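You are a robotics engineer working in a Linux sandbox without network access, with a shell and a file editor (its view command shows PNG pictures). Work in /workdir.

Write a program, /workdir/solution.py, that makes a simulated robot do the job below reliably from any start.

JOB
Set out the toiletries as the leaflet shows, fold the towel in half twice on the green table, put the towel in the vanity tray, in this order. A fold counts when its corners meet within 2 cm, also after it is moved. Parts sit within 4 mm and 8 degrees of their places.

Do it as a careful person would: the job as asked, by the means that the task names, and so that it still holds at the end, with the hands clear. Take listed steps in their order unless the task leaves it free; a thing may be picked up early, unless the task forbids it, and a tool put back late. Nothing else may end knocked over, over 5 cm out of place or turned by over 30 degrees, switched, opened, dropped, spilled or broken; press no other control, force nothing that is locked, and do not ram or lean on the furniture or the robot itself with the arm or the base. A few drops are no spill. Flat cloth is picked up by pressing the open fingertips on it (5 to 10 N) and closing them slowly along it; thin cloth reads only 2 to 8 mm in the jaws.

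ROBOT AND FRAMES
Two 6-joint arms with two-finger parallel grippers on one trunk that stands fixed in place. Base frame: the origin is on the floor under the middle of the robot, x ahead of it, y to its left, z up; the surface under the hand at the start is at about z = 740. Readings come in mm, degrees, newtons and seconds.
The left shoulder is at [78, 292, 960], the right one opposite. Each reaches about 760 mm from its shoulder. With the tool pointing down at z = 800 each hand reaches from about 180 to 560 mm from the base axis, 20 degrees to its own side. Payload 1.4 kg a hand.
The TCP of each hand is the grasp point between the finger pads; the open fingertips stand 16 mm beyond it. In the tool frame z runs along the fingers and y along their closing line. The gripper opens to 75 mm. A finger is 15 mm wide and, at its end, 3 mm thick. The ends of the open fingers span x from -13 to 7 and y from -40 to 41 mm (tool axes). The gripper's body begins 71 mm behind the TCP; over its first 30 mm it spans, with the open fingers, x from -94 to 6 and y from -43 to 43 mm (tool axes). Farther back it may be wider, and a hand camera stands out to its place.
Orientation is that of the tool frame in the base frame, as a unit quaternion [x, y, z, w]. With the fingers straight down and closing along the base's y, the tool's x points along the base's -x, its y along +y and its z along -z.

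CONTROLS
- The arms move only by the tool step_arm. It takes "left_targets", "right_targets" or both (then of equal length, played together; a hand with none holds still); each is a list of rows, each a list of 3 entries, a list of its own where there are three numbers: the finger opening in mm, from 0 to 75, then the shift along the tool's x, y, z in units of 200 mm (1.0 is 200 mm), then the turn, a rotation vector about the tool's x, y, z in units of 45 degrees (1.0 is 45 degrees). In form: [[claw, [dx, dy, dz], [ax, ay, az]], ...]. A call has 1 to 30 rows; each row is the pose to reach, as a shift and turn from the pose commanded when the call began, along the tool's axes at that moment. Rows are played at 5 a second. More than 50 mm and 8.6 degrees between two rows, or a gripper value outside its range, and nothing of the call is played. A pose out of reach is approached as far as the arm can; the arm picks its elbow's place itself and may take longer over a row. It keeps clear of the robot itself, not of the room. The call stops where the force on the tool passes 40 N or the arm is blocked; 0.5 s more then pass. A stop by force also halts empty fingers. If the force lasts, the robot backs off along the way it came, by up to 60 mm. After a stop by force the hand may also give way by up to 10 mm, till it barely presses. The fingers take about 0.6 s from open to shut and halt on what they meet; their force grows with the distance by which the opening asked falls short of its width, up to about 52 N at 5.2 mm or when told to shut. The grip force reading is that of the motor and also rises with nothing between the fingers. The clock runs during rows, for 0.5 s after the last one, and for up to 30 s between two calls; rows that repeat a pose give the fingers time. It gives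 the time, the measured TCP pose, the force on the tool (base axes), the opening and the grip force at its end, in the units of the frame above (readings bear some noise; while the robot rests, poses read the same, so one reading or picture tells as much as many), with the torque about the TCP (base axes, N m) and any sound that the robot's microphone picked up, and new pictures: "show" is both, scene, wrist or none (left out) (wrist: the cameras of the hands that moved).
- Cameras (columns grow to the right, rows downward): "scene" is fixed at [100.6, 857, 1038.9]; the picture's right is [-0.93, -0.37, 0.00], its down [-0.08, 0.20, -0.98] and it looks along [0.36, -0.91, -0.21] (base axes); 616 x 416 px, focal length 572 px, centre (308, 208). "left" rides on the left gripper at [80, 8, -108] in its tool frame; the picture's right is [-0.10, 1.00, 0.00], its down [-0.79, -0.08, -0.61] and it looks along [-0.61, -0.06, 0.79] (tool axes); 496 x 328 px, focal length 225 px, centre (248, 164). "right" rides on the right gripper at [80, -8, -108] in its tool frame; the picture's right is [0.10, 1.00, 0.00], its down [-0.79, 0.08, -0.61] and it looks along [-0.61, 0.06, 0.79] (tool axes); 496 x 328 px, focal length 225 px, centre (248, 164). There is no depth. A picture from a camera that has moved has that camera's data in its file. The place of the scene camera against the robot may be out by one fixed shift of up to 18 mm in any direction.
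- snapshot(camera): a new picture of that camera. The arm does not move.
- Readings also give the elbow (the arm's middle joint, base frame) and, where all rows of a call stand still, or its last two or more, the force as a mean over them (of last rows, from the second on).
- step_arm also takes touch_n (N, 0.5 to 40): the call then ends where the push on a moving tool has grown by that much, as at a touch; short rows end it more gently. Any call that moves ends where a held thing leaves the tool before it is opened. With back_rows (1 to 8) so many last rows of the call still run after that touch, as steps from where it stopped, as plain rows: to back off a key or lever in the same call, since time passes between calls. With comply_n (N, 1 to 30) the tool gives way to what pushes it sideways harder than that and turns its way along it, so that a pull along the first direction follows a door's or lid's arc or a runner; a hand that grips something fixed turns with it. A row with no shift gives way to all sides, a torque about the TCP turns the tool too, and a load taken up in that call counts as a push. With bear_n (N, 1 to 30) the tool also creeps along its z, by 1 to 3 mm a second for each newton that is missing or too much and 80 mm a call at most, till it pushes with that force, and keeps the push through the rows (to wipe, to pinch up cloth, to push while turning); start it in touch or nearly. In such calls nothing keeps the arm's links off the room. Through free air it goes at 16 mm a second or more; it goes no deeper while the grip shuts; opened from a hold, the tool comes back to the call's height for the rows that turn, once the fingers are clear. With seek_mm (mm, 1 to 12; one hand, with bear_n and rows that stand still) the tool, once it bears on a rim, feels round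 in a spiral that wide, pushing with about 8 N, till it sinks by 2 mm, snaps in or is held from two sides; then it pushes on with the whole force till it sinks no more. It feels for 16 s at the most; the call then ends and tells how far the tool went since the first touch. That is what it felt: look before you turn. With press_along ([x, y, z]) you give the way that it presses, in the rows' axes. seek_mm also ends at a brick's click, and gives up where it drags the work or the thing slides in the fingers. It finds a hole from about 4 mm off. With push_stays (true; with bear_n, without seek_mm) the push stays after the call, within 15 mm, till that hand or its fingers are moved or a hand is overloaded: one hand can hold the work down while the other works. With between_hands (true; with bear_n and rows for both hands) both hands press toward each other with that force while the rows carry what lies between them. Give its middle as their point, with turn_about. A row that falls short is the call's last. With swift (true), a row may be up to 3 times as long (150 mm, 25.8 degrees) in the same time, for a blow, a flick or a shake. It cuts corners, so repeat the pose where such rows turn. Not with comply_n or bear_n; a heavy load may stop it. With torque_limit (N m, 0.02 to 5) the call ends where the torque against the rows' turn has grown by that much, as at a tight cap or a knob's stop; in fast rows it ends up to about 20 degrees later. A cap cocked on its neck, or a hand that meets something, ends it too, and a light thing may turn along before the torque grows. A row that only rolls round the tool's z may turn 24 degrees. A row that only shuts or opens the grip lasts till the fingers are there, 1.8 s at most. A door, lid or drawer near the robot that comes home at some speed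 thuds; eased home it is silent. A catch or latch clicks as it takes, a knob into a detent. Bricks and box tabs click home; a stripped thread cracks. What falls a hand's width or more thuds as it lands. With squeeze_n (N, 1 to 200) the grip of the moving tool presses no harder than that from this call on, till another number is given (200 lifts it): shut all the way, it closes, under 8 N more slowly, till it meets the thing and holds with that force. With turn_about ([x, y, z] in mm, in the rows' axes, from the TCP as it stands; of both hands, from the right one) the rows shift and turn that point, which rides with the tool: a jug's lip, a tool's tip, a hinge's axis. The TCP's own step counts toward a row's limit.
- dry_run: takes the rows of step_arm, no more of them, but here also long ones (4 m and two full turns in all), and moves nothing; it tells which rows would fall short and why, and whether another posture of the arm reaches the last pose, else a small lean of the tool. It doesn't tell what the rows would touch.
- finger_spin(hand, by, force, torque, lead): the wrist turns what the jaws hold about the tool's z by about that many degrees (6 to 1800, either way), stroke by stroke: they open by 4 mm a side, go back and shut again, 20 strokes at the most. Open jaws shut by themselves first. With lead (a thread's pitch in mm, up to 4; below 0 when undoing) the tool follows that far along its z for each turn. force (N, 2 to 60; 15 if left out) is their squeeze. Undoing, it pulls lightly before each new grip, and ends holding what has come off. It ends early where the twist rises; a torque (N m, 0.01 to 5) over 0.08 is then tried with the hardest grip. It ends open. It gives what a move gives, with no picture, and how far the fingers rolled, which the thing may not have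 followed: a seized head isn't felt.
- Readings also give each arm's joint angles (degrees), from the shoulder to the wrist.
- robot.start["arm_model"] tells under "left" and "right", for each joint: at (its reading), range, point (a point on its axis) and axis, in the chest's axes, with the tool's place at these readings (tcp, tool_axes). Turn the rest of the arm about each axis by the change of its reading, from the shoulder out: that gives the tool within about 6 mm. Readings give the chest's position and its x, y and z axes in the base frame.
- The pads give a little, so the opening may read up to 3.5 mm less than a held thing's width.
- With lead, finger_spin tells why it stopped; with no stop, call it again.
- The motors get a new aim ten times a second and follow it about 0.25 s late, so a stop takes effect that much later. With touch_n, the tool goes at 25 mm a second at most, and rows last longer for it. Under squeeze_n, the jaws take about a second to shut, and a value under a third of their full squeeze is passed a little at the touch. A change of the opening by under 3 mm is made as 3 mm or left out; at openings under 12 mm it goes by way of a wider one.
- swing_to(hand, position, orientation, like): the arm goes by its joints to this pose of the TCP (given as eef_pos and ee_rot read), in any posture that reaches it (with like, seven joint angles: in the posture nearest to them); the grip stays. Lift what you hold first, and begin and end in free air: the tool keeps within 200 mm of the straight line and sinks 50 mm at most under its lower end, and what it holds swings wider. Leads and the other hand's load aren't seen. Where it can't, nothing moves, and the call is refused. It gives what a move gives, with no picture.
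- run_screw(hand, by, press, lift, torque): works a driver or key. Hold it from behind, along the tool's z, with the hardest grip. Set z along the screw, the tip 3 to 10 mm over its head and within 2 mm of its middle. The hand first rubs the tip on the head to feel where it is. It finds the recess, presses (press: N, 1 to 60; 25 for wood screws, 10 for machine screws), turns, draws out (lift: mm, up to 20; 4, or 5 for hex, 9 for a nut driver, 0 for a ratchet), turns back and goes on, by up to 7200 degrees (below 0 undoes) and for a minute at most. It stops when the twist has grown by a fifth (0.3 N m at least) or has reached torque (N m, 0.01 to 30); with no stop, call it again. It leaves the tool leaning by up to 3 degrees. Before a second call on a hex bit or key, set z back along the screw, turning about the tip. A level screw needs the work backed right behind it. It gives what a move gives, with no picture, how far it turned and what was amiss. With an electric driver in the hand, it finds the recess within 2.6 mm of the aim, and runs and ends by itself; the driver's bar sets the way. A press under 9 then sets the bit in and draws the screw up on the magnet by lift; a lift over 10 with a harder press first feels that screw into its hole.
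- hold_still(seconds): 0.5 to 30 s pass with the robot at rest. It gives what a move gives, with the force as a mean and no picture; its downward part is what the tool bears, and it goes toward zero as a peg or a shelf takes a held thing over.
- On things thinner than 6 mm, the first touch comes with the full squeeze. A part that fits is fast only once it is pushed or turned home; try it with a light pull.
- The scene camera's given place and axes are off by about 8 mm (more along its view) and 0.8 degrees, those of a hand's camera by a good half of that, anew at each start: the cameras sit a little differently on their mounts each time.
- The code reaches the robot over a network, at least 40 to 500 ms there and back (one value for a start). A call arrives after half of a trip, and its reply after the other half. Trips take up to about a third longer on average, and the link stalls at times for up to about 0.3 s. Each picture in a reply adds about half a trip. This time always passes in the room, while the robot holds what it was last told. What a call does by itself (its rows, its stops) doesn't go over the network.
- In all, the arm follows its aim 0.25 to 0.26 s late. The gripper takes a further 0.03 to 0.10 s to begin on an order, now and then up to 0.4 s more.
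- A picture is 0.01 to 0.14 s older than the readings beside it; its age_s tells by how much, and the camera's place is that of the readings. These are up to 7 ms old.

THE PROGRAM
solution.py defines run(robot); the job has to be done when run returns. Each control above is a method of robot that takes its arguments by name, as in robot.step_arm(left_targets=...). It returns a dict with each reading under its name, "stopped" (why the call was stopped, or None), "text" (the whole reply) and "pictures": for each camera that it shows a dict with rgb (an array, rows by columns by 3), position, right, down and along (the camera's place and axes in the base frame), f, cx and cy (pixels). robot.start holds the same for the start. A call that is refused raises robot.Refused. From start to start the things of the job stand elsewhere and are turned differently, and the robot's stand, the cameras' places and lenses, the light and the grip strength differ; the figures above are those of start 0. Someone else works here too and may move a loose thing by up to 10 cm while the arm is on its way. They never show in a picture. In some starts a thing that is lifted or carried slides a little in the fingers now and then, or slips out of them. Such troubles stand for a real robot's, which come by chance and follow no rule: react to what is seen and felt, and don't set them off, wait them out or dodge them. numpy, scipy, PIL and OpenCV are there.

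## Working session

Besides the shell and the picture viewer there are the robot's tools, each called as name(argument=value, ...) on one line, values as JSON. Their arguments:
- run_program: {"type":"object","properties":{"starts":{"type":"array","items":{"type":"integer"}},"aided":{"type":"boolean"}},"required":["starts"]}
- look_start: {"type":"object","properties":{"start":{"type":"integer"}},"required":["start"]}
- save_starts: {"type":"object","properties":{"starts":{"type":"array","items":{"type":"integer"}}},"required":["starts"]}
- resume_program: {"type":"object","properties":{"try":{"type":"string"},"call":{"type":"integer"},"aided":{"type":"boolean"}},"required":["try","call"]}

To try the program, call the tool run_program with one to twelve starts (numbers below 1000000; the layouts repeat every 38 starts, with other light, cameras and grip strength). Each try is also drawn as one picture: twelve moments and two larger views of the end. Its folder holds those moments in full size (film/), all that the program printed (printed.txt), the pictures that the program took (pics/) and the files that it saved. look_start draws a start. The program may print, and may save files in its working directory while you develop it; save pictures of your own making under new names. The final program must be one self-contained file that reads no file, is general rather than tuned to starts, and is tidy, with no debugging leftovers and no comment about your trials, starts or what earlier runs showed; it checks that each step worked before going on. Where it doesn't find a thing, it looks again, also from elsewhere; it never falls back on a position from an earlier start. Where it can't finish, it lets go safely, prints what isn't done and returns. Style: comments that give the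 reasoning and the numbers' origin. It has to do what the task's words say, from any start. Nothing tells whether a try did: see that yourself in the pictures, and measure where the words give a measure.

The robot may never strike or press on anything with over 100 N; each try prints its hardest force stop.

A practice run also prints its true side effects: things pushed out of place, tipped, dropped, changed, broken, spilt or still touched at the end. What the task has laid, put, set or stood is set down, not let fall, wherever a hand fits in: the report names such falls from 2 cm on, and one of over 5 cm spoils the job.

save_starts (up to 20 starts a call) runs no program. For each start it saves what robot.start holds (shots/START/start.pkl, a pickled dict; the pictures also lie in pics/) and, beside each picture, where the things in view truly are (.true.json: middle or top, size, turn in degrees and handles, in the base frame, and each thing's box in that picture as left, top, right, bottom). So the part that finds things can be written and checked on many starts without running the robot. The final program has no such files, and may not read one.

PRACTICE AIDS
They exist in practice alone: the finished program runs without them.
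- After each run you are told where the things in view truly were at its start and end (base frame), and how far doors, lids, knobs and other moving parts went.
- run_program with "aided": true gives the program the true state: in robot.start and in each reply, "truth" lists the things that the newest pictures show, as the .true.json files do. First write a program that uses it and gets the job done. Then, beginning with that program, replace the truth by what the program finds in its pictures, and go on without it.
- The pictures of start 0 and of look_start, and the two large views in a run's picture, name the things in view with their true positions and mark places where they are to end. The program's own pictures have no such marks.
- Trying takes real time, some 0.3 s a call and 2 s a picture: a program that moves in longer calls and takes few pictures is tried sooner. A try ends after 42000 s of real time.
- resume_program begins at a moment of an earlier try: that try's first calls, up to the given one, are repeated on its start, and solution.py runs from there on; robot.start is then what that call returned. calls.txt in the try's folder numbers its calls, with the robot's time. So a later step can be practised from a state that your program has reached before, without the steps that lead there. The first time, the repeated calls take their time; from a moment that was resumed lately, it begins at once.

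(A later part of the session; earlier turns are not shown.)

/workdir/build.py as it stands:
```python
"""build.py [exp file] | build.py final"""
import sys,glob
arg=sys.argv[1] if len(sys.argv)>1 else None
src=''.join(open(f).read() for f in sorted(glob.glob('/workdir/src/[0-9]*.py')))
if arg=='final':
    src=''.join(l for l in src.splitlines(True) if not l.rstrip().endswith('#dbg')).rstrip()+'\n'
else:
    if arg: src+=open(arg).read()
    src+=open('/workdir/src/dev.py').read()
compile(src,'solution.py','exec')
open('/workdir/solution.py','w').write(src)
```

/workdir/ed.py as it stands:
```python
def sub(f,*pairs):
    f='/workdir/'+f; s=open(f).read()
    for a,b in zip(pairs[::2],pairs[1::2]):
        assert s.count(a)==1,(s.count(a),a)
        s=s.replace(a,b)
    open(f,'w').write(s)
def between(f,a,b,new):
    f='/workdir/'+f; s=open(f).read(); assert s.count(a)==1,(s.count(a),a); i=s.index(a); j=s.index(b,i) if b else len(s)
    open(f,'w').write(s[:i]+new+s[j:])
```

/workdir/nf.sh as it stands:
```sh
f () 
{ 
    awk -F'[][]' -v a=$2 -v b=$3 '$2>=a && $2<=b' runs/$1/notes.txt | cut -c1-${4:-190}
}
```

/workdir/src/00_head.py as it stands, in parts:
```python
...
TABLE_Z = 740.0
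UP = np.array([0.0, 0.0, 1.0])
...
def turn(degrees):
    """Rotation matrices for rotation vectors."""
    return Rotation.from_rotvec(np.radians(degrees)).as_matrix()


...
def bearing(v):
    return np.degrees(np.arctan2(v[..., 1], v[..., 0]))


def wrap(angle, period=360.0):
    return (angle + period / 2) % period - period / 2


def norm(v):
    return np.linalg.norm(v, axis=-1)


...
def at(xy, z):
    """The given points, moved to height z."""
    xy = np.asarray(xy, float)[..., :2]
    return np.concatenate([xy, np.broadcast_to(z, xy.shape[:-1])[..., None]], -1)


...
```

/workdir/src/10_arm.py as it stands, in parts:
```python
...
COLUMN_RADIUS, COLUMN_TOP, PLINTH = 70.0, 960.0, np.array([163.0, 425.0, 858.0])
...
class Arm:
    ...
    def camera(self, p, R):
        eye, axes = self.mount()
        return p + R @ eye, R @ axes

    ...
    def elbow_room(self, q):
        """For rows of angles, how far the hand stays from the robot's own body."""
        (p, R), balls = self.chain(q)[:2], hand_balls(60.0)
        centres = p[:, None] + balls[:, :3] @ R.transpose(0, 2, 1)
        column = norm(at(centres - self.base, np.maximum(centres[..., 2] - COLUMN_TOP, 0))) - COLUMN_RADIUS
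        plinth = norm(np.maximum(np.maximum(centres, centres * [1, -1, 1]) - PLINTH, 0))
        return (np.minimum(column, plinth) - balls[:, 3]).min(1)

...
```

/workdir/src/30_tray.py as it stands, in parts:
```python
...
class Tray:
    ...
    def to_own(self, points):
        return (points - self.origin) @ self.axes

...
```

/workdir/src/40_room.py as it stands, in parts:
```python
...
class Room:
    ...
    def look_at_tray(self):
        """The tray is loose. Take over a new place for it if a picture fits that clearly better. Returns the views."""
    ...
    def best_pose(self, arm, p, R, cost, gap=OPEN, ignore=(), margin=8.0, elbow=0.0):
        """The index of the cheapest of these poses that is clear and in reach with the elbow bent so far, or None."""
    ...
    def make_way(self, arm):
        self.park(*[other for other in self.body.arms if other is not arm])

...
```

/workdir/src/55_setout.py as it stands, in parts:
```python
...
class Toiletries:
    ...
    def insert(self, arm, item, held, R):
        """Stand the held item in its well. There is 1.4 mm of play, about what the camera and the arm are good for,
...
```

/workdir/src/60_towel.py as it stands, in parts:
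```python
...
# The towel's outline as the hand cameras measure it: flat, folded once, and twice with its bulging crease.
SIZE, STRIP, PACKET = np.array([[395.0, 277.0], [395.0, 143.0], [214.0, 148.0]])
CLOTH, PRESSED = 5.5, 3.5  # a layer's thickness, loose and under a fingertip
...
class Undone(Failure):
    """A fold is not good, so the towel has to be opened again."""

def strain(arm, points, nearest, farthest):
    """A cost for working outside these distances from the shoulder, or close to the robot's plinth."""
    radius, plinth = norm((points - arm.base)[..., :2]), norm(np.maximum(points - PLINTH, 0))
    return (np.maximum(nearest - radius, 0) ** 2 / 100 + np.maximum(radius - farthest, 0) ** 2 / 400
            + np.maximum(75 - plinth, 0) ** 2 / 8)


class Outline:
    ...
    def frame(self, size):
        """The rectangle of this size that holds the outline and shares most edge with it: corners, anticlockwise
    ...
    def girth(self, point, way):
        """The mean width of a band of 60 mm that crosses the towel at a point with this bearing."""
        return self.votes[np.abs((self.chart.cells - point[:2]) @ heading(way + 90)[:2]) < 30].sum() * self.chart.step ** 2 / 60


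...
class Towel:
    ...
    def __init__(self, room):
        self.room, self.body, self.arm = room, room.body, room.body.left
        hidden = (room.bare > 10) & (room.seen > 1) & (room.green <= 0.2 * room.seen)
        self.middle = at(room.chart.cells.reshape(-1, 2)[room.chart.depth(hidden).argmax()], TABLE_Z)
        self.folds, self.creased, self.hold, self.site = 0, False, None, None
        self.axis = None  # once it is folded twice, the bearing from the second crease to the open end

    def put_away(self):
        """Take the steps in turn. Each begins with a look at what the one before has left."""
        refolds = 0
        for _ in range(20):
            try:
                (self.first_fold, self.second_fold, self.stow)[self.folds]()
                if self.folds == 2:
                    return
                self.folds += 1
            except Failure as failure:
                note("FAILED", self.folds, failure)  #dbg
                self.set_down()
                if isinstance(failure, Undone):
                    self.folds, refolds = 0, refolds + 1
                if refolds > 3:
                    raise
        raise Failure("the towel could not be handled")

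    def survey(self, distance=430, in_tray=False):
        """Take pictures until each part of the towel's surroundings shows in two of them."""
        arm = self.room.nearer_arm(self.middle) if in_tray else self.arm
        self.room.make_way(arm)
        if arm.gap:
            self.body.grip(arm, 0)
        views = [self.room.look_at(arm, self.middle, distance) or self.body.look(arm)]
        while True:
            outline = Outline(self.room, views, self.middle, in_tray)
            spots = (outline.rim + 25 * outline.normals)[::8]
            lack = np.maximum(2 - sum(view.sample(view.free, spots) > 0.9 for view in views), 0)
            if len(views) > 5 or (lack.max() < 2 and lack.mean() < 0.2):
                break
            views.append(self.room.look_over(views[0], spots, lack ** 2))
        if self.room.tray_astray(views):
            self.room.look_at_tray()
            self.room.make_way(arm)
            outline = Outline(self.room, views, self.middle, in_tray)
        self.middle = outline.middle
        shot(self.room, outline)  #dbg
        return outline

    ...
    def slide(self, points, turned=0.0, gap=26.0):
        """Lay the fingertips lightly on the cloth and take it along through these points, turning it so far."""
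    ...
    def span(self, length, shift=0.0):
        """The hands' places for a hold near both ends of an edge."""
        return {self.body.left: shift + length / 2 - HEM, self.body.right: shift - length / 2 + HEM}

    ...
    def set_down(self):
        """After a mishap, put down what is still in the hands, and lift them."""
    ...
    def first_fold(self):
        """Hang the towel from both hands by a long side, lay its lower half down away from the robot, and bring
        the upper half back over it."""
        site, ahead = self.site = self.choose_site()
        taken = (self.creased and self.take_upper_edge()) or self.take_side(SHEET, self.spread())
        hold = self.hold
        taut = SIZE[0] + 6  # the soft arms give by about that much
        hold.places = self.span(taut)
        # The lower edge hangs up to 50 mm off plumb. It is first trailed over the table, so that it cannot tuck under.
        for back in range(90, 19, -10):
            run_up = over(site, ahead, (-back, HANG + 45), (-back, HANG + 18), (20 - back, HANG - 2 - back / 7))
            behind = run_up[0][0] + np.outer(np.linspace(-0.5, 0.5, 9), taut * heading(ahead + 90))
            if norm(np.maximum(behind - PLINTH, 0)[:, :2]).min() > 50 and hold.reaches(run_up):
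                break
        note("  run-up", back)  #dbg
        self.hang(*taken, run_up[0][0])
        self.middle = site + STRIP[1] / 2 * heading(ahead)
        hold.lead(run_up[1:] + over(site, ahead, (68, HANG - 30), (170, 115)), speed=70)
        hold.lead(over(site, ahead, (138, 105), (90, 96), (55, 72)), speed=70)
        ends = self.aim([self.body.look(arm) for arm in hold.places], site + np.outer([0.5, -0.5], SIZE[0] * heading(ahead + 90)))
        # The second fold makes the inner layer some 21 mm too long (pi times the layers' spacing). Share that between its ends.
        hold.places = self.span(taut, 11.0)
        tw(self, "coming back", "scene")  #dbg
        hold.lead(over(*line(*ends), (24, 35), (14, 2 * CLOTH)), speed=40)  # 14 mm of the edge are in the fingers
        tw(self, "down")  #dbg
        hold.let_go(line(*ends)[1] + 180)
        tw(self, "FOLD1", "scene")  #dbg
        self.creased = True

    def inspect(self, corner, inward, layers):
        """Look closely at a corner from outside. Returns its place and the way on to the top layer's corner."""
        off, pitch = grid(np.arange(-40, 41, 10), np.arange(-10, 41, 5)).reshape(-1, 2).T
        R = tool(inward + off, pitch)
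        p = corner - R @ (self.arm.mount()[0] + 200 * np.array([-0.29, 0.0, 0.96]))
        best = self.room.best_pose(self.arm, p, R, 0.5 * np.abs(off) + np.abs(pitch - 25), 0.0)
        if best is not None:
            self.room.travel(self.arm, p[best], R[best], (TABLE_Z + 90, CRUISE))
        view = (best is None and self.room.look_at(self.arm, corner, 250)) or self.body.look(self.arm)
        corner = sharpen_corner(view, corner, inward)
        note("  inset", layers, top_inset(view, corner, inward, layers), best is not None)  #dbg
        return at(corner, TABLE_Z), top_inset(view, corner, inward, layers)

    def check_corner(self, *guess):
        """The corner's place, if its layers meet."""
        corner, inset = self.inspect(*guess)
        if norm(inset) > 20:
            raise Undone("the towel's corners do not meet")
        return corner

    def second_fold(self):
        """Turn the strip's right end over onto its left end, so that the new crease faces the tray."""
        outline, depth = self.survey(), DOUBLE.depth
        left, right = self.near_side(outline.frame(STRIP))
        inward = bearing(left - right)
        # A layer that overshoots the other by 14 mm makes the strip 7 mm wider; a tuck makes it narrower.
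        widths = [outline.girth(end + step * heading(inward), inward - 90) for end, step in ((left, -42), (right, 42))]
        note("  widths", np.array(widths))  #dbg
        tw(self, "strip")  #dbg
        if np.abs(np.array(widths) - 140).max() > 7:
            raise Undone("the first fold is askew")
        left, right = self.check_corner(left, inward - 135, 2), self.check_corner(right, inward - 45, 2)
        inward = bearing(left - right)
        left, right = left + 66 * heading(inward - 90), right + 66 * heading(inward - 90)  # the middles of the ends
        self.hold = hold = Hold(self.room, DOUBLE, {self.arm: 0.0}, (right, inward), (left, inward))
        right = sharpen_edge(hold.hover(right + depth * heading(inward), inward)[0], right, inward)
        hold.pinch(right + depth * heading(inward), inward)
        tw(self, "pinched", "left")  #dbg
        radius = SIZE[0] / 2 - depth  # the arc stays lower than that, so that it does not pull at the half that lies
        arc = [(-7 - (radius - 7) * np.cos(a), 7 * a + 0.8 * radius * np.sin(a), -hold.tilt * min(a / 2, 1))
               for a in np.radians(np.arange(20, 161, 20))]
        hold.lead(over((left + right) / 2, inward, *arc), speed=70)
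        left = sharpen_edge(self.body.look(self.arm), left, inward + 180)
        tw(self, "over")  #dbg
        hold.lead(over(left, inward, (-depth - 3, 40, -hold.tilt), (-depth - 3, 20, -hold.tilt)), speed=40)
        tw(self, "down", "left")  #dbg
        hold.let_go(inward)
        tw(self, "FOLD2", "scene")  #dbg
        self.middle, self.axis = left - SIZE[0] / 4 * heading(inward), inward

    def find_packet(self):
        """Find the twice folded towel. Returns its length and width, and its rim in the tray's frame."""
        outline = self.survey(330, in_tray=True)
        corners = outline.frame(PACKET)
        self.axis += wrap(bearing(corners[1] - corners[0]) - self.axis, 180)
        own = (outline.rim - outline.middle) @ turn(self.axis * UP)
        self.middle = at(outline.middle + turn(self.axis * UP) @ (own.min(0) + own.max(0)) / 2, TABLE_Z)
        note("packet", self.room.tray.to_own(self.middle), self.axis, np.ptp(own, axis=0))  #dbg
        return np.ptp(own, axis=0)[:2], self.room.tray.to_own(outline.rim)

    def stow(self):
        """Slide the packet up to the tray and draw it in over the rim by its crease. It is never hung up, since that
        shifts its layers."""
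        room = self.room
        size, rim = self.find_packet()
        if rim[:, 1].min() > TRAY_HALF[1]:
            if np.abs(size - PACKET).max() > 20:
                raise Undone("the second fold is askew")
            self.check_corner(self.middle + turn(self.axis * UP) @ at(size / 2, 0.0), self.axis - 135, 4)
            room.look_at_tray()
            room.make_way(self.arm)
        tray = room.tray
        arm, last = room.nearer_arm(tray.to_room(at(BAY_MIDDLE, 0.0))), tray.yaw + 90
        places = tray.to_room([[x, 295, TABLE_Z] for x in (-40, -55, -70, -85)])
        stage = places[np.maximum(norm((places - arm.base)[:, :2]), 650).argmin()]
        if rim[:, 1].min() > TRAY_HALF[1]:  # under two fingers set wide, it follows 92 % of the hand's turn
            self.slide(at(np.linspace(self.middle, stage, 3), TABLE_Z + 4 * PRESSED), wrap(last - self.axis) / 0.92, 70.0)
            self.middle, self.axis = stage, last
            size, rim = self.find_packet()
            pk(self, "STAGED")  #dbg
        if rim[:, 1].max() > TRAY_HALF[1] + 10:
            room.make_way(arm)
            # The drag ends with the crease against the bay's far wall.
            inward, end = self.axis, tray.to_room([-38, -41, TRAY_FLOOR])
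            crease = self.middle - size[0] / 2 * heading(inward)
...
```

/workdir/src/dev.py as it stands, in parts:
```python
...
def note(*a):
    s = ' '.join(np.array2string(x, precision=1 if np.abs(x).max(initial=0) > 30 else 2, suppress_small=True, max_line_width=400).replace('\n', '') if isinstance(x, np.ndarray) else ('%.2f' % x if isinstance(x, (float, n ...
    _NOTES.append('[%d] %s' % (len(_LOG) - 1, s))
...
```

```bash
cd /workdir && cat > /tmp/e.py <<'EOF'
import sys; sys.path.insert(0,'/workdir')
from ed import *
T='src/60_towel.py'
sub(T,"self.span(taut, 11.0)","self.span(taut, 10.0)","[395.0, 143.0], [214.0, 148.0]","[400.0, 143.5], [205.0, 142.0]",
'''def strain(arm, points, nearest, farthest):''','''def from_plinth(points):
    return norm(np.maximum(points - PLINTH, 0)[..., :2])


def strain(arm, points, nearest, farthest):''',
"    radius, plinth = norm((points - arm.base)[..., :2]), norm(np.maximum(points - PLINTH, 0))\n","    radius = norm((points - arm.base)[..., :2])\n",
"np.maximum(75 - plinth, 0)","np.maximum(75 - from_plinth(points), 0)",
"norm(np.maximum(behind - PLINTH, 0)[:, :2]).min() > 50","from_plinth(behind).min() > 50",
"self.folds, self.creased, self.hold, self.site = 0, False, None, None","self.creased, self.hold, self.site = False, None, None",
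'''        best = self.room.best_pose(self.arm, p, R, 0.5 * np.abs(off) + np.abs(pitch - 25), 0.0)
''','''        hidden = from_plinth(self.arm.camera(p, R)[0]) < 15
        best = self.room.best_pose(self.arm, p, R, 0.5 * np.abs(off) + np.abs(pitch - 25) + 1e3 * hidden, 0.0)
''',
'''        if norm(inset) > 20:
''','''        # A large offset reads 3 mm too large along the strip. Across it, where the edges curl up, it may read double.
        if norm(inset @ turn(self.site[1] * UP) * [0.5, 1, 0]) > 23:
''',
"by 14 mm makes the strip 7 mm wider","by 13 mm makes the strip wider by half of that",
"np.abs(np.array(widths) - 140).max() > 7:","np.abs(np.array(widths) - STRIP[1]).max() > 6.5:")
between(T,"        refolds = 0\n","    def survey(",'''        steps = [self.first_fold, self.second_fold, self.check_packet, self.stow]
        done = tries = refolds = 0
        while done < len(steps):
            try:
                steps[done]()
                done, tries = done + 1, 0
            except Failure as failure:
                note("FAILED", done, failure)  #dbg
                self.set_down()
                tries += 1
                if isinstance(failure, Undone) or (tries > 3 and done in (1, 2)):
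                    done, tries, refolds = 0, 0, refolds + 1
                if refolds > 4 or tries > 9:
                    raise

''')
between(T,"    def find_packet(self):","        arm, last = room.nearer_arm",'''    def find_packet(self):
        """Find the twice folded towel. Returns its length and width, and its rim in the tray's frame."""
        outline = self.survey(330, in_tray=True)
        corners = outline.frame(PACKET)
        self.axis += wrap(bearing(corners[1] - corners[0]) - self.axis, 180)
        own = (outline.rim - outline.middle) @ turn(self.axis * UP)
        self.middle = at(outline.middle + turn(self.axis * UP) @ (own.min(0) + own.max(0)) / 2, TABLE_Z)
        size = np.array([outline.girth(self.middle, self.axis + way) for way in (0, 90)])
        note("packet", self.room.tray.to_own(self.middle), self.axis, size)  #dbg
        return size, self.room.tray.to_own(outline.rim)

    def check_packet(self):
        size, _ = self.find_packet()
        if np.abs(size - PACKET).max() > 14:
            raise Undone("the second fold is askew")
        self.check_corner(self.middle + turn(self.axis * UP) @ at(size / 2, 0.0), self.axis - 135, 4)
        self.room.look_at_tray()

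    def stow(self):
        """Slide the packet up to the tray and draw it in over the rim by its crease. It is never hung up, since that
        shifts its layers."""
        size, rim = self.find_packet()
        room, tray = self.room, self.room.tray
''')
sub(T,'''            self.slide(at(np.linspace(self.middle, stage, 3)''','''            room.make_way(self.arm)
            self.slide(at(np.linspace(self.middle, stage, 3)''')
EOF
python3 /tmp/e.py; python3 build.py; source nf.sh; f 045_start9 150 408 150 | grep -v -E "lower|tray \[" | cut -c1-150 | head -70
```

```text
[152] rest dental kit 0.65 [0.69 0.89] [ 235.  -180.3  740.1] off truth [-0.5  0.6  0.1  0.2  0. ]
[156]   near score 0.67
[158] gripped dental kit 0.71 33.40 34.00 hand off [-0.17  0.13  1.18] item [-0.36  0.03  1.35]
[162] in hand [0.6  0.62 0.62 0.62 0.46 0.42 0.46] [-0.03 -0.23 -2.22] [-1.51  0.11] 
[162]   mouth 75 3 True [-1.51 -0.35  0.58]
[165]   mouth 75 3 True [-1.51 -0.35  0.58]
[165]   mouth 72 3 True [-0.33 -0.14  0.71]
[165] in hand [0.63 0.63 0.63 0.54 0.54 0.38 0.55] [ 0.57  0.1  -0.59] [-0.09  0.04] 
[165]   off truth [ 0.7  0.7  0.9 -0.1  0. ]
[167]     nudge [-0.59 -0.35  5.24]
[168]     nudge [-0.53 -0.36  3.51]
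[168]   try [1. 0.] J3 101
[179] at well dental kit 0.53 [0.57 0.89] [-0.18  0.57 -0.3 ] truth [-1.  1. -0. -0. -0.]
[179] plan soap right pitch 10.00 yaws 20.55 0.00 cost 35.06 direct 
[184] rest soap 0.61 [0.64 0.91] [ 343.  -516.3  740. ] off truth [ 0.5 -2.4 -0.   0.   0. ]
[188]   near score 0.23
[191] TROUBLE the soap is not between the fingers
[199] at well lotion 0.51 [0.53 0.94] [0.28 0.62 0.31] truth [ 1.  1. -0. -0. -0.]
[199] at well mouthwash 0.55 [0.57 0.94] [-0.3  -0.58  0.3 ] truth [-0. -0. -0. -0. -0.]
[199] at well bath gel 0.52 [0.54 0.94] [ 0.16 -0.4   0.37] truth [-0. -0. -0. -0. -0.]
[199] at well dental kit 0.52 [0.54 0.94] [-1.09  0.49  0.32] truth [-1.  1. -0. -0. -0.]
[199] at well soap 0.16 [0.32 0.29] [-2.68 -0.67 -0.15] truth [ 103. -215.  -18.   -0.   -0.]
[199]    leaning 0.19 [-3.66  5.04  1.38] [ 0.04 -0.27  0.96]
[205] find soap 0.66 [0.68 0.95] [ 422.3 -545.1  741.9] [-0.  0.  1.] [0.66]
[205] rest soap 0.66 [0.68 0.95] [ 423.3 -546.5  740.2] off truth [ 0.8 -3.6  0.2  0.   0. ]
[205] plan soap right pitch 45.00 yaws -89.89 -45.00 cost 45.41 direct 
[209] rest soap 0.53 [0.55 0.91] [ 424.1 -545.9  740.2] off truth [ 1.6 -3.   0.2  0.   0. ]
[213]   near score 0.48
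[215] gripped soap 0.53 43.50 46.00 hand off [ 0.69 -0.04  0.54] item [-0.5   3.79  2.47]
[216]    >> step_arm stopped in row 6 (right hand): the held thing left the tool; the commanded pose is now the measured one
[216] STOPPED stopped in row 6 (right hand): the held thing left the tool; the commanded pose is now the measured one
[220] TROUBLE stopped in row 6 (right hand): the held thing left the tool; the commanded pose is now the measured one
[228] at well lotion 0.51 [0.53 0.94] [0.72 1.11 0.19] truth [ 1.  1. -0. -0. -0.]
[228] at well mouthwash 0.56 [0.58 0.94] [-0.08 -0.1   0.23] truth [-0. -0. -0. -0. -0.]
[228] at well bath gel 0.52 [0.54 0.94] [ 0.52 -0.18  0.29] truth [-0. -0. -0. -0. -0.]
[228] at well dental kit 0.52 [0.55 0.94] [-0.97  1.21  0.36] truth [-1.  1. -0. -0. -0.]
[228] at well soap 0.16 [0.31 0.28] [-2.86 -0.5  -0.03] truth [ 106. -213.  -18.   -0.   -0.]
[228]    leaning 0.16 [-1.77  2.65 -2.99] [-0.09 -0.08  0.99]
[235] find soap 0.59 [0.6  0.97] [ 426.3 -543.9  741. ] [-0.02  0.04  1.  ] [0.58]
[235] rest soap 0.59 [0.6  0.97] [ 426.3 -543.8  740.1] off truth [ 0.9 -2.9  0.1  0.   0. ]
[235] plan soap right pitch 45.00 yaws -88.30 -45.00 cost 45.17 direct 
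[239] rest soap 0.54 [0.57 0.91] [ 427.1 -543.4  740.2] off truth [ 1.6 -2.5  0.2  0.   0. ]
[243]   near score 0.49
[245] gripped soap 0.56 43.60 46.00 hand off [ 1.97 -0.6   1.65] item [-0.48  3.39  2.14]
[249] in hand [0.53 0.53 0.53 0.53 0.27 0.52 0.35] [ 0.52  0.18 -0.05] [-0.3   0.51] 
[249]   mouth 40 9 True [ 2.11  0.74 -0.5 ]
[252]   mouth 40 9 True [ 2.11  0.74 -0.5 ]
[252]   mouth 46 5 True [ 1.67 -0.38 -0.11]
[252] in hand [0.55 0.55 0.54 0.55 0.35 0.48 0.42] [ 0.15 -0.41 -0.3 ] [-0.75  1.  ] 
[252]   off truth [-2.3 -0.   1.3  0.   1. ]
[254]     nudge [-2.97 -0.13  4.08]
[255]     nudge [-0.81  0.2   3.13]
[256]     nudge [-0.01  0.22  3.21]
[256]   try [1. 0.] J3 160
[262] in hand [0.53 0.53 0.52 0.52 0.34 0.44 0.45] [-0.26  0.44  0.47] [-0.03  0.06] 
[262]   off truth [-1.4  2.1  1.9  0.   1. ]
[264]     nudge [-3.74  0.05  3.27]
[265]     nudge [-2.16 -0.11  2.43]
[266]     nudge [-2.94 -0.25  1.55]
[267]     nudge [0.65 0.3  2.98]
[268]     nudge [-0.26  0.03  1.45]
[268]   try [1. 0.] J3 160
[274] in hand [0.45 0.46 0.36 0.28 0.28 0.49 0.41] [-0.57  0.07  2.68] [ 0.81 -0.98] 
[274]   off truth [-1.2 -0.5  4.3  0.   9. ]
[276]     nudge [-1.91  0.24  4.43]
[277]     nudge [-0.17  0.6   2.31]
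[277]   try [0. 0.] J3 160
[283] in hand [0.48 0.48 0.36 0.33 0.34 0.5  0.44] [-0.42 -0.23  0.43] [ 0.69 -1.26] 
[283]   off truth [-1.3 -0.2  4.3  0.   8. ]
[285]     nudge [-2.9   0.04  2.89]
```

```bash
cd /workdir && cat src/55_setout.py
```

```text
# ---------------------------------------------------------------- setting out the toiletries

PAD = np.array([0.0, 0.0, 10.0])  # the point between the pads that is put on an item's axis (tool axes)
PITCHES, SPINS = np.arange(-120, 121, 5.0), np.arange(0, 360, 15.0)
GRASPS = np.array([tool(SPINS, pitch) for pitch in PITCHES])
SEARCH_SPOTS = [[-190, 10], [-190, 260], [-150, -220], [-20, 280], [50, -60], [-120, 480]]  # all round the tray, in its frame
SQUEEZE = 22.0  # keeps an item from swivelling between the pads, and does not dent the carton


class Toiletries:
    """Puts the five items into their wells, in the leaflet's order."""

    def __init__(self, room, views, towel):
        self.room, self.body = room, room.body
        leaflet = [(Bottle, "lotion"), (Bottle, "mouthwash"), (Bottle, "bath gel"), (Carton, "dental kit"), (Soap, "soap")]
        self.items = [kind(name, seat) for (kind, name), seat in zip(leaflet, SEATS)]
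        missing = [item for item in self.items if not item.find(room, views)]
        self.chart_items()
        for item in missing:
            try:
                self.search(item, lenient=False)
            except Failure:
                towel.draw_back()
                for other in sorted(self.items, key=lambda other: other is not item):  # it may have pushed others too
                    self.search(other)

    def chart_items(self):
        found = [item for item in self.items if item.foot is not None]
        self.room.things = {item.name: item.balls(item.foot, item.axes) for item in found}
        self.room.tray.filled = [item.seat for item in found if self.off_seat(item) < 20]

    def off_seat(self, item):
        """How far the item's foot or top is from where it belongs."""
        miss = item.foot - self.room.tray.to_room(item.seat)
        return max(norm(miss), norm(miss + item.height * (item.axes[:, 2] - UP)))

    def search(self, item, views=(), lenient=True):
        """Look where the item was last or seemed to be, and then all over the table, until it shows."""
        room, views, done = self.room, list(views), []
        spots = list(room.tray.to_room(at(SEARCH_SPOTS, TABLE_Z)))
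        if item.foot is not None:
            spots = [at(item.foot, TABLE_Z)] + sorted(spots, key=lambda spot: norm(spot - item.foot))
        while spots:
            fresh = item.hunch is not None and all(norm(item.hunch - spot) > 50 for spot in done)
            done.append(item.hunch if fresh else spots.pop(0))
            views += room.look(done[-1])
            if item.find(room, views):
                break
        else:
            if not (lenient and item.find(room, views, SURE)):
                raise Failure("the %s was not found" % item.name)
        self.chart_items()

    def take_stock(self, doubted):
        """Look afresh at the tray and find these items. Returns all that are not in their wells."""
        room = self.room
        views = room.look_at_tray()
        for item in [item for item in doubted if not self.in_well(item, views)]:
            score, foot, axes = item.fit(views, room.tray.to_room(item.seat + 3 * UP), room.tray.axes, [5, 5, 4, 10, 10, 6], 14)
            note("   leaning %.2f" % score, foot - room.tray.to_room(item.seat), axes[:, 2])  #dbg
            if score > 1.35 * SURE:  # it leans on the rim
                item.foot, item.axes = foot, axes
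            else:
                self.search(item, views)
        self.chart_items()
        return [item for item in self.items if self.off_seat(item) > 0.1]

    def in_well(self, item, views, sure=SURE):
        """Whether the item shows upright in its well."""
        tray = self.room.tray
        seat = tray.to_room(item.seat)
        score, foot, axes = item.fit(views, seat, tray.axes, [2, 2, 0.3, 0, 0, 4])
        if score > sure and norm(foot - seat) > item.leeway:  # the picture's own well may be the better mark
            foot = foot + at(seat, TRAY_TOP) - self.mouth(item, views)
        note("at well", item.name, "%.2f" % score, np.array(item.parts), foot - seat, "truth", -off_truth(tray, item, tray.to_room(item.seat), tray.axes))  #dbg
        if score < sure or norm(foot - seat) > item.leeway:
            return False
        item.foot, item.axes = seat, tray.axes
        return True

    def grasp(self, item, foot, axes, grasps):
        """Hand poses for grasps given in the item's frame."""
        R = axes @ grasps
        p = foot + item.hold * axes[:, 2] - R @ PAD
        lowest = (p[..., 2:] + R[..., 2, :] @ np.array([[7, 0, TIP], [-13, 0, TIP]]).T).min(-1)
        # The fingertips stay off the ground, and off the part of the item that goes into the well.
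        floor = self.room.tray.ground(foot + item.hold * axes[:, 2]) + 1 + (TRAY_TOP - item.seat[2] + 2) * max(axes[2, 2], 0)
        return p + np.maximum(floor - lowest, 0)[..., None] * UP, R

    def costs(self, arm, item, foot, axes):
        """What each grasp costs on the item in this pose; infinite where it is not possible."""
        p, R = self.grasp(item, foot, axes, GRASPS)
        aside = np.abs(wrap(bearing(R[..., 1]) - 90 - bearing(p - arm.base)))
        slant = np.degrees(np.arccos(np.clip(-R[..., 2, 2], -1, 1)))
        uneven = np.abs(R[..., 2, 1])  # how far from level the fingers close
        worth = (uneven < 0.15 + 0.3 * axes[2, 2]) & (aside < 110) & (slant < 62) & (norm(p - arm.base) < 760)
        costs = np.full(worth.shape, np.inf)
        if worth.any():
            clear = self.room.clearance(arm, p[worth], R[worth], 2 * item.half[1] + 18, [item.name, "arms"])
            sight = np.linspace(p[worth] + R[worth] @ arm.eye, foot + 15 * UP, 12)
            hidden = np.clip(8 - self.room.distance(sight, [item.name]).min(0), 0, 20)
            costs[worth] = np.where(clear > 3, 3 * np.maximum(14 - clear, 0) + 3 * hidden, np.inf)
        for lift in (0, 45):
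            possible = np.isfinite(costs)
            if possible.any():  # an arm that is nearly straight cannot be placed finely
                q, reached = arm.solve(p[possible] + lift * UP, R[possible], margin=4.0)
                cramped = 0.3 * np.maximum(50 - arm.elbow_room(q), 0)
                costs[possible] += np.where(reached, 0.02 * np.maximum(68 - q[:, 2], 0) ** 2 + cramped, np.inf)
        return costs + 0.3 * slant + 0.002 * aside ** 2 + 40 * uneven

    def stages(self, item):
        """Poses in which to set the item down for a new grip: first upright, then as it lies but turned."""
        room, chart = self.room, self.room.chart
        bay = room.tray.to_room(at(grid([-80, -15, 50], [-15, 75]).reshape(-1, 2), TRAY_FLOOR))
        near = at([arm.base + reach * heading(yaw) for arm in self.body.arms for reach in (300, 380, 460)
                   for yaw in range(-45, 46, 15)], TABLE_Z)
        free = np.minimum(room.bare, chart.depth(room.green > 0.6 * room.seen))  # and not on the towel
        free = np.minimum(chart.read(free, near), room.distance(near + 15 * UP, [item.name]))
        near = sorted(near[free > 45], key=lambda place: norm(place - item.foot))[:9:2]
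        yield [(place, room.tray.axes) for place in [*bay, *near]]
        if item.axes[2, 2] < 0.3:
            lift = np.abs(item.axes[2]) @ item.half * UP
            yield [(place + lift - item.half[2] * axes[:, 2], axes)
                   for place in [bay[0], *near] for axes in turn(np.outer(SPINS[::3], UP)) @ item.axes]

    def plan(self, item, away_from=None):
        """The next move: item, arm, grasp, and the pose in which to set it down. That is its well if one grasp
        suits both ends, or else the stage from which the way on is cheapest. None if there is no way."""
        tray = self.room.tray

        def tables(foot, axes):
            return np.array([self.costs(arm, item, foot, axes) for arm in self.body.arms])

        def stop(foot, axes, costs, onward):
            """What it costs from here on, over [arm, pitch, spin] and the item's turn on arrival in steps of the spins."""
            return np.stack([np.roll(costs, -step, 2) for step in range(len(SPINS))], -1) + onward, foot, axes

        def stage(foot, axes, ways_on):
            costs = tables(foot, axes)
            onward = [(np.roll(costs, -step, 2) + ways_on).min() for step in range(len(SPINS))]
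            return stop(foot, axes, costs, onward + only_every(90) + 30)

        def only_every(degrees):
            return np.where(item.round | (SPINS % degrees == 0), 0, np.inf)

        seat, here = tray.to_room(item.seat), tables(item.foot, item.axes)
        stops = [stop(seat, tray.axes, tables(seat, tray.axes) + only_every(90), only_every(180))]
        for poses in self.stages(item):
            ways_on = np.min([costs.min(-1) for costs, _, _ in stops], 0)
            if away_from or (here + ways_on).min() > 75:
                stops += [stage(*pose, ways_on) for pose in poses]
        stops = [(here[..., None] + costs + (np.inf if away_from and norm(goal - away_from.foot) < 130 else 0)
                  + (500 if away_from and goal is seat else 0), goal, axes) for costs, goal, axes in stops]
        costs, goal, axes = min(stops, key=lambda stop: stop[0].min())
        if costs.min() >= 500:
            return None
        arm, pitch, spin, step = np.unravel_index(costs.argmin(), costs.shape)
        note("plan", item.name, self.body.arms[arm].name, "pitch", PITCHES[pitch], "yaws", wrap(SPINS[spin] + bearing(item.axes[:, 0])), wrap(SPINS[spin] + SPINS[step]), "cost", costs.min(), "direct" if goal is seat else tray.to_own(goal), "" if axes[2, 2] > 0.5 else axes[:, 2])  #dbg
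        return item, self.body.arms[arm], GRASPS[pitch, spin], goal, axes @ turn(SPINS[step] * UP)

    def hover(self, arm, item, grasp):
        """Bring the open hand over the item, drawn back or tilted as far as needed to see all of it, and look."""
        p, R = self.grasp(item, item.foot, item.axes, grasp)
        back, tilt = grid([0, 30, 60, 90], [0, 10, 20, 30, 40]).reshape(-1, 2).T
        p, R = at(p, TABLE_Z + 125) + np.outer(back, unit(at(R[:, 0], 0.0))), R @ turn(np.outer(tilt, [0, 1, 0]))
        eye, axes = arm.camera(p, R)
        ends = np.array([((item.foot + end * item.axes[:, 2] - eye)[:, None] @ axes)[:, 0] for end in (0, item.height)])
        cut_off = ((ends[..., 1] - item.radius) / ends[..., 2]).min(0) < -0.68  # the picture's upper edge
        self.room.make_way(arm)
        best = self.room.best_pose(arm, p, R, back + 4 * tilt + 500 * cut_off, item.width(grasp) + 18, margin=4.0) or 0
        self.room.travel(arm, p[best], R[best])
        self.body.grip(arm, item.width(grasp) + 18)
        return self.body.look(arm)

    def pick_up(self, arm, item, grasp, views):
        """Grip the item. Returns its pose in the tool's frame."""
        body, tray, axes, width = self.body, self.room.tray, item.axes, item.width(grasp)
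        if not item.rest(tray, views, item.foot, item.axes):
            raise Failure("the %s is no longer where it was" % item.name)
        p, R = self.grasp(item, item.foot, axes if item.round else item.axes, grasp)
        body.move(arm, (p + 55 * UP, R), (p + 4 * UP, R), speed=90)
        body.nudge(arm, PAD, p + R @ PAD)
        # With a second view from between the fingers, its place against the hand needs no known height.
        views.append(body.look(arm))
        if np.median(views[1].light[views[1].free]) < 12:  # the camera is right over the robot's own base
            views.pop()
        score, foot, axes = item.fit(views, item.foot, item.axes, [4, 4, 3 * len(views) - 3, 0, 0, 4], 12, by_colour=0)
        note("  near score", item.fit(views[-1:], foot, axes, [1, 1, 1, 0, 0, 1], 4, by_colour=0)[0])  #dbg
        if item.fit(views[-1:], foot, axes, [1, 1, 1, 0, 0, 1], 4, by_colour=0)[0] < SURE:
            raise Failure("the %s is not between the fingers" % item.name)
        body.grip(arm, 0, squeeze_n=SQUEEZE)
        body.grip(arm, 0, rows=2)
        note("gripped", item.name, "%.2f" % score, arm.opening, width, "hand off", (arm.pose()[0] - p) @ R, "item", foot - item.foot)  #dbg
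        if not -5 < arm.opening - width < 3:
            raise Failure("the %s was not gripped" % item.name)
        p, R = arm.pose()
        foot, axes = (foot - p) @ R, R.T @ axes
        held = (foot + item.hold * axes[:, 2]) * [1, 0, 1]  # the pads centre the item and bring its axis into their plane
        axes = align(axes[:, 2], unit(axes[:, 2] * [1, 0, 1])) @ axes
        return held - item.hold * axes[:, 2], axes

    @staticmethod
    def hand_for(held, foot, R, axis=UP):
        """The hand's pose, near the axes R, that brings the held item's foot there and its axis this way."""
        R = align(R @ held[1][:, 2], axis) @ R
        return foot - R @ held[0], R

    @staticmethod
    def in_hand(view, item, held):
        """How the item sits in the fingers now. It may have slid down, or swivelled about the pads."""
        p, R = view.arm.pose(view.q)
        foot, axes, pad = p + R @ held[0], R @ held[1], p + R @ PAD
        results = [item.fit([view], foot, axes, [0.8, 0.8, 0.6, 0.5, 0.5, 0.5], by_colour=0)]
        guesses = [(0, 0), (6, 0), (12, 0), (19, 0), (0, -7), (0, 7)]
        if results[0][0] < 1.2 * SURE:
            guesses += [(0, side * swivel) for side in (-1, 1) for swivel in range(14, 50, 7)]
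        for slide, swivel in guesses:
            swung = turn(swivel * R[:, 1])
            results.append(item.fit([view], pad + swung @ (foot - pad) - slide * UP, swung @ axes,
                                    [1.2, 1.2, 2, 0.5, 0.5, 0.5], by_colour=0))
        # One picture can mislead, so a change has to fit it clearly better.
        favour = [1.12] + [0.9 if swivel else 1.0 for _, swivel in guesses]
        best = np.argmax([result[0] for result in results] * np.array(favour))
        note("in hand", np.array([r[0] for r in results]), results[best][1] - foot, np.degrees(results[best][2][:2, 2] - axes[:2, 2]), "SLID" if best else "")  #dbg
        _, foot, axes = results[best]
        return (foot - p) @ R, R.T @ axes

    def mouth(self, item, views):
        """Where the item's well opens, as this hand must reckon it. A view tells the direction five times
        better than the distance."""
        tray, weights, total = self.room.tray, 0, 0
        for view in views:
            fit = max((TrayFit(view, tray, near, 0.3) for near in (True, False)), key=lambda fit: fit.count)
            point = fit.to_room(at(item.seat, TRAY_TOP))
            note("  mouth", fit.count, fit.wells, fit.fair, point - tray.to_room(at(item.seat, TRAY_TOP)))  #dbg
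            if fit.fair:
                weight = np.eye(3) - 0.96 * np.outer(*[unit(point - view.eye)] * 2)
                weights, total = weights + weight, total + weight @ point
        if not np.any(weights):
            raise Failure("the tray is no longer where it was")
        return np.linalg.solve(weights, total)

    def insert(self, arm, item, held, R):
        """Stand the held item in its well. There is 1.4 mm of play, about what the camera and the arm are good for,
        so each touch on the rim rules out one place and the likeliest that is left comes next."""
        body, depth = self.body, TRAY_TOP - item.seat[2]
        views = [body.look(arm)]
        held = self.in_hand(views[0], item, held)
        body.move(arm, self.hand_for(held, self.mouth(item, views) + 14 * UP, R), speed=50)
        views.append(body.look(arm))
        mouth = self.mouth(item, views)
        offsets = grid(np.arange(-8, 8.1, 0.5), np.arange(-4, 4.1, 0.5)).reshape(-1, 2)
        places = mouth + offsets @ [np.cross(R[:, 1], UP), at(R[:, 1], 0.0)]
        odds = (1 + norm((offsets - [0.8, 0]) / [2.5, 1.3]) ** 2) ** -2
        rim = mouth[2]
        for _ in range(9):
            held = self.in_hand(views[-1], item, held)
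            note("  off truth", off_truth(self.room.tray, item, arm.pose()[0] + arm.pose()[1] @ held[0] - mouth + self.room.tray.to_room(at(item.seat, TRAY_TOP)), arm.pose()[1] @ held[1]))  #dbg
            if not item.round:
                R = turn(wrap(self.room.tray.yaw - bearing(R @ held[1][:, 0]), 180) * UP) @ R
            aim = places[odds.argmax()]
            p, R = self.hand_for(held, aim, R)
            body.move(arm, (p + 14 * UP, R), (p + 9 * UP, R), speed=30)
            for height in (5.5, 3.5, 3, 2.5, 2):
                miss = body.nudge(arm, held[0], aim + height * UP) - aim
                note("    nudge", miss)  #dbg
                if miss[2] < 5 and norm(miss[:2]) < 0.7:
                    break
            note("  try", offsets[odds.argmax()], "J3 %d" % arm.q[2])  #dbg
            foot = body.lower(arm, held[0], aim - depth * UP)
            rim = max(rim, foot[2])
            if foot[2] < min(rim, mouth[2] + 3) - 0.6 * depth:
                return
            odds *= 1 - 0.8 * np.exp(-(norm((places - foot)[:, :2]) / 1.5) ** 4)
            body.move(arm, (p + 14 * UP, R), speed=40)
            views.append(body.look(arm))
        raise Failure("the %s does not go into its well" % item.name)

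    def set_down(self, arm, p, R):
        self.body.move(arm, (p + 10 * UP, R), speed=60)
        self.body.lower(arm, PAD, p + R @ PAD - 3 * UP)

    def carry(self, arm, item, held, p, R):
        """Take the held item to a pose, as low as the way allows: it may slip out."""
        heights = max(p[2], self.hand_for(held, (TRAY_TOP + 22) * UP, R)[0][2]) + np.array([0, 30, 60, 85])
        self.room.travel(arm, p, R, heights, ignore=[item.name], load=item.balls(*held))
        if arm.opening < 15:
            raise Slipped("the %s has slipped out" % item.name)

    def release(self, arm):
        p, R = arm.pose()
        self.body.move(arm, (p, R))  # takes off the pressure, which would push the freed hand down
        self.body.grip(arm, min(arm.opening + 18, OPEN), rows=2)
        self.body.move(arm, (at(p, max(p[2], TABLE_Z + 130)), R), speed=100)

    def next_move(self, item):
        """A move of the item or, if it has fallen against others, of one of those."""
        others = [other for other in self.items if self.off_seat(other) > 25 and 0 < norm(other.foot - item.foot) < 130]
        move = self.plan(item)
        for other in sorted(others, key=lambda other: norm(other.foot - item.foot - item.hold * item.axes[:, 2])):
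            move = move or self.plan(other, away_from=item)
        if not move:
            raise Failure("the %s cannot be brought to its well" % item.name)
        return move

    def bring(self, item, arm, grasp, goal, axes):
        """Make a move. True if the item then stands in its well."""
        to_well = norm(goal - self.room.tray.to_room(item.seat)) < 1
        views = [self.hover(arm, item, grasp)]
        if self.off_seat(item) < 25 and self.in_well(item, views):  # the look from afar has erred
            return True
        try:
            held = self.pick_up(arm, item, grasp, views)
            taken = arm.pose()
            try:
                p, R = self.hand_for(held, at(goal, TRAY_TOP + 28), axes @ grasp, axes[:, 2])
                self.carry(arm, item, held, p, R)
                if to_well:
                    self.insert(arm, item, held, R)
                else:
                    self.set_down(arm, *self.hand_for(self.in_hand(self.body.look(arm), item, held), goal, R, axes[:, 2]))
            except Failure:
                if arm.opening > 15:  # still in the hand: back to where it stood
                    self.carry(arm, item, held, taken[0] + 25 * UP, taken[1])
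                    self.set_down(arm, *taken)
                else:
                    item.foot = at(arm.pose()[0], TABLE_Z)
                raise
        finally:
            self.release(arm)
        item.foot, item.axes = goal, axes
        views = [self.body.look(arm)]  # the hand's shadow dulls the item now
        if not (self.in_well(item, views, 0.6 * SURE) if to_well else item.rest(self.room.tray, views, goal, axes)):
            raise Failure("the %s is not where it was put" % item.name)
        self.chart_items()
        return to_well

    def set_out(self, astray=None):
        """Bring the items to their wells, until a look at the tray shows them all there."""
        astray, troubles = list(self.items if astray is None else astray), 0
        for _ in range(30):
            if not astray:
                return
            try:
                if self.bring(*self.next_move(astray[0])):
                    astray = astray[1:] or self.take_stock(self.items)
            except Failure as trouble:  #dbg
                note("TROUBLE", trouble)  #dbg
                troubles += 1  #dbg
                if troubles > 8: raise  #dbg
                astray = self.take_stock([item for item in self.items if item not in astray[1:]])  #dbg
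            except Failure:
                troubles += 1
                if troubles > 8:
                    raise
                astray = self.take_stock([item for item in self.items if item not in astray[1:]])
        raise Failure("the %s does not stay in its well" % astray[0].name)
```

```bash
cd /workdir && source nf.sh; f 045_start9 286 408 150 | grep -E "plan|try|TROUBLE|off truth|gripped" | cut -c1-110; grep -h "  try" runs/04[345]*/notes.txt | awk '{j=int($NF/10)*10; n[j]++; if ($3=="[1." && $4=="0.]") f[j]++} END {for (j in n) print j, n[j], f[j]}' | sort -n
```

```text
[289]   try [0.5 0.5] J3 161
[294]   off truth [-1.3  1.1  4.3  0.  10. ]
[297]   try [0.  0.5] J3 160
[303]   off truth [-1.8  1.5  3.4  0.   8. ]
[309]   try [-0.5  0.5] J3 161
[315]   off truth [-1.5  1.7  3.3  0.   7. ]
[321]   try [2.5 0.5] J3 161
[326]   off truth [-1.2  2.   3.3  0.   7. ]
[330]   try [2.5 0.5] J3 160
[335]   off truth [-1.6  1.5  3.7  0.   8. ]
[340]   try [2.5 0.5] J3 160
[354] TROUBLE the soap does not go into its well
[369] rest soap 0.62 [0.63 0.96] [ 427.2 -542.4  740.3] off truth [ 1.7 -3.5  0.3  0.   0. ]
[369] plan soap right pitch 45.00 yaws -80.45 -45.00 cost 45.85 direct 
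[373] rest soap 0.56 [0.58 0.91] [ 428.5 -543.4  740.2] off truth [ 3.  -4.4  0.2  0.   0. ]
[379] gripped soap 0.57 43.40 46.00 hand off [ 1.68 -0.62  0.7 ] item [-0.74  3.02  2.04]
[386]   off truth [-1.1 -0.9  1.1  0.   1. ]
[392]   try [1. 0.] J3 159
0 5 
40 6 6
50 15 11
60 117 106
70 28 25
80 9 7
90 26 17
100 17 16
110 6 6
120 3 3
130 2 2
150 1 1
160 9 2
```

```bash
cd /workdir && python3 - <<'EOF'
from ed import *
sub('src/55_setout.py',"an arm that is nearly straight cannot be placed finely","an arm that is nearly straight or tightly folded cannot be placed finely",
"cramped = 0.3 * np.maximum(50 - arm.elbow_room(q), 0)","cramped = 0.3 * np.maximum(50 - arm.elbow_room(q), 0) + 0.05 * np.maximum(q[:, 2] - 135, 0) ** 2")
EOF
python3 build.py
```

```text
(no output)
```

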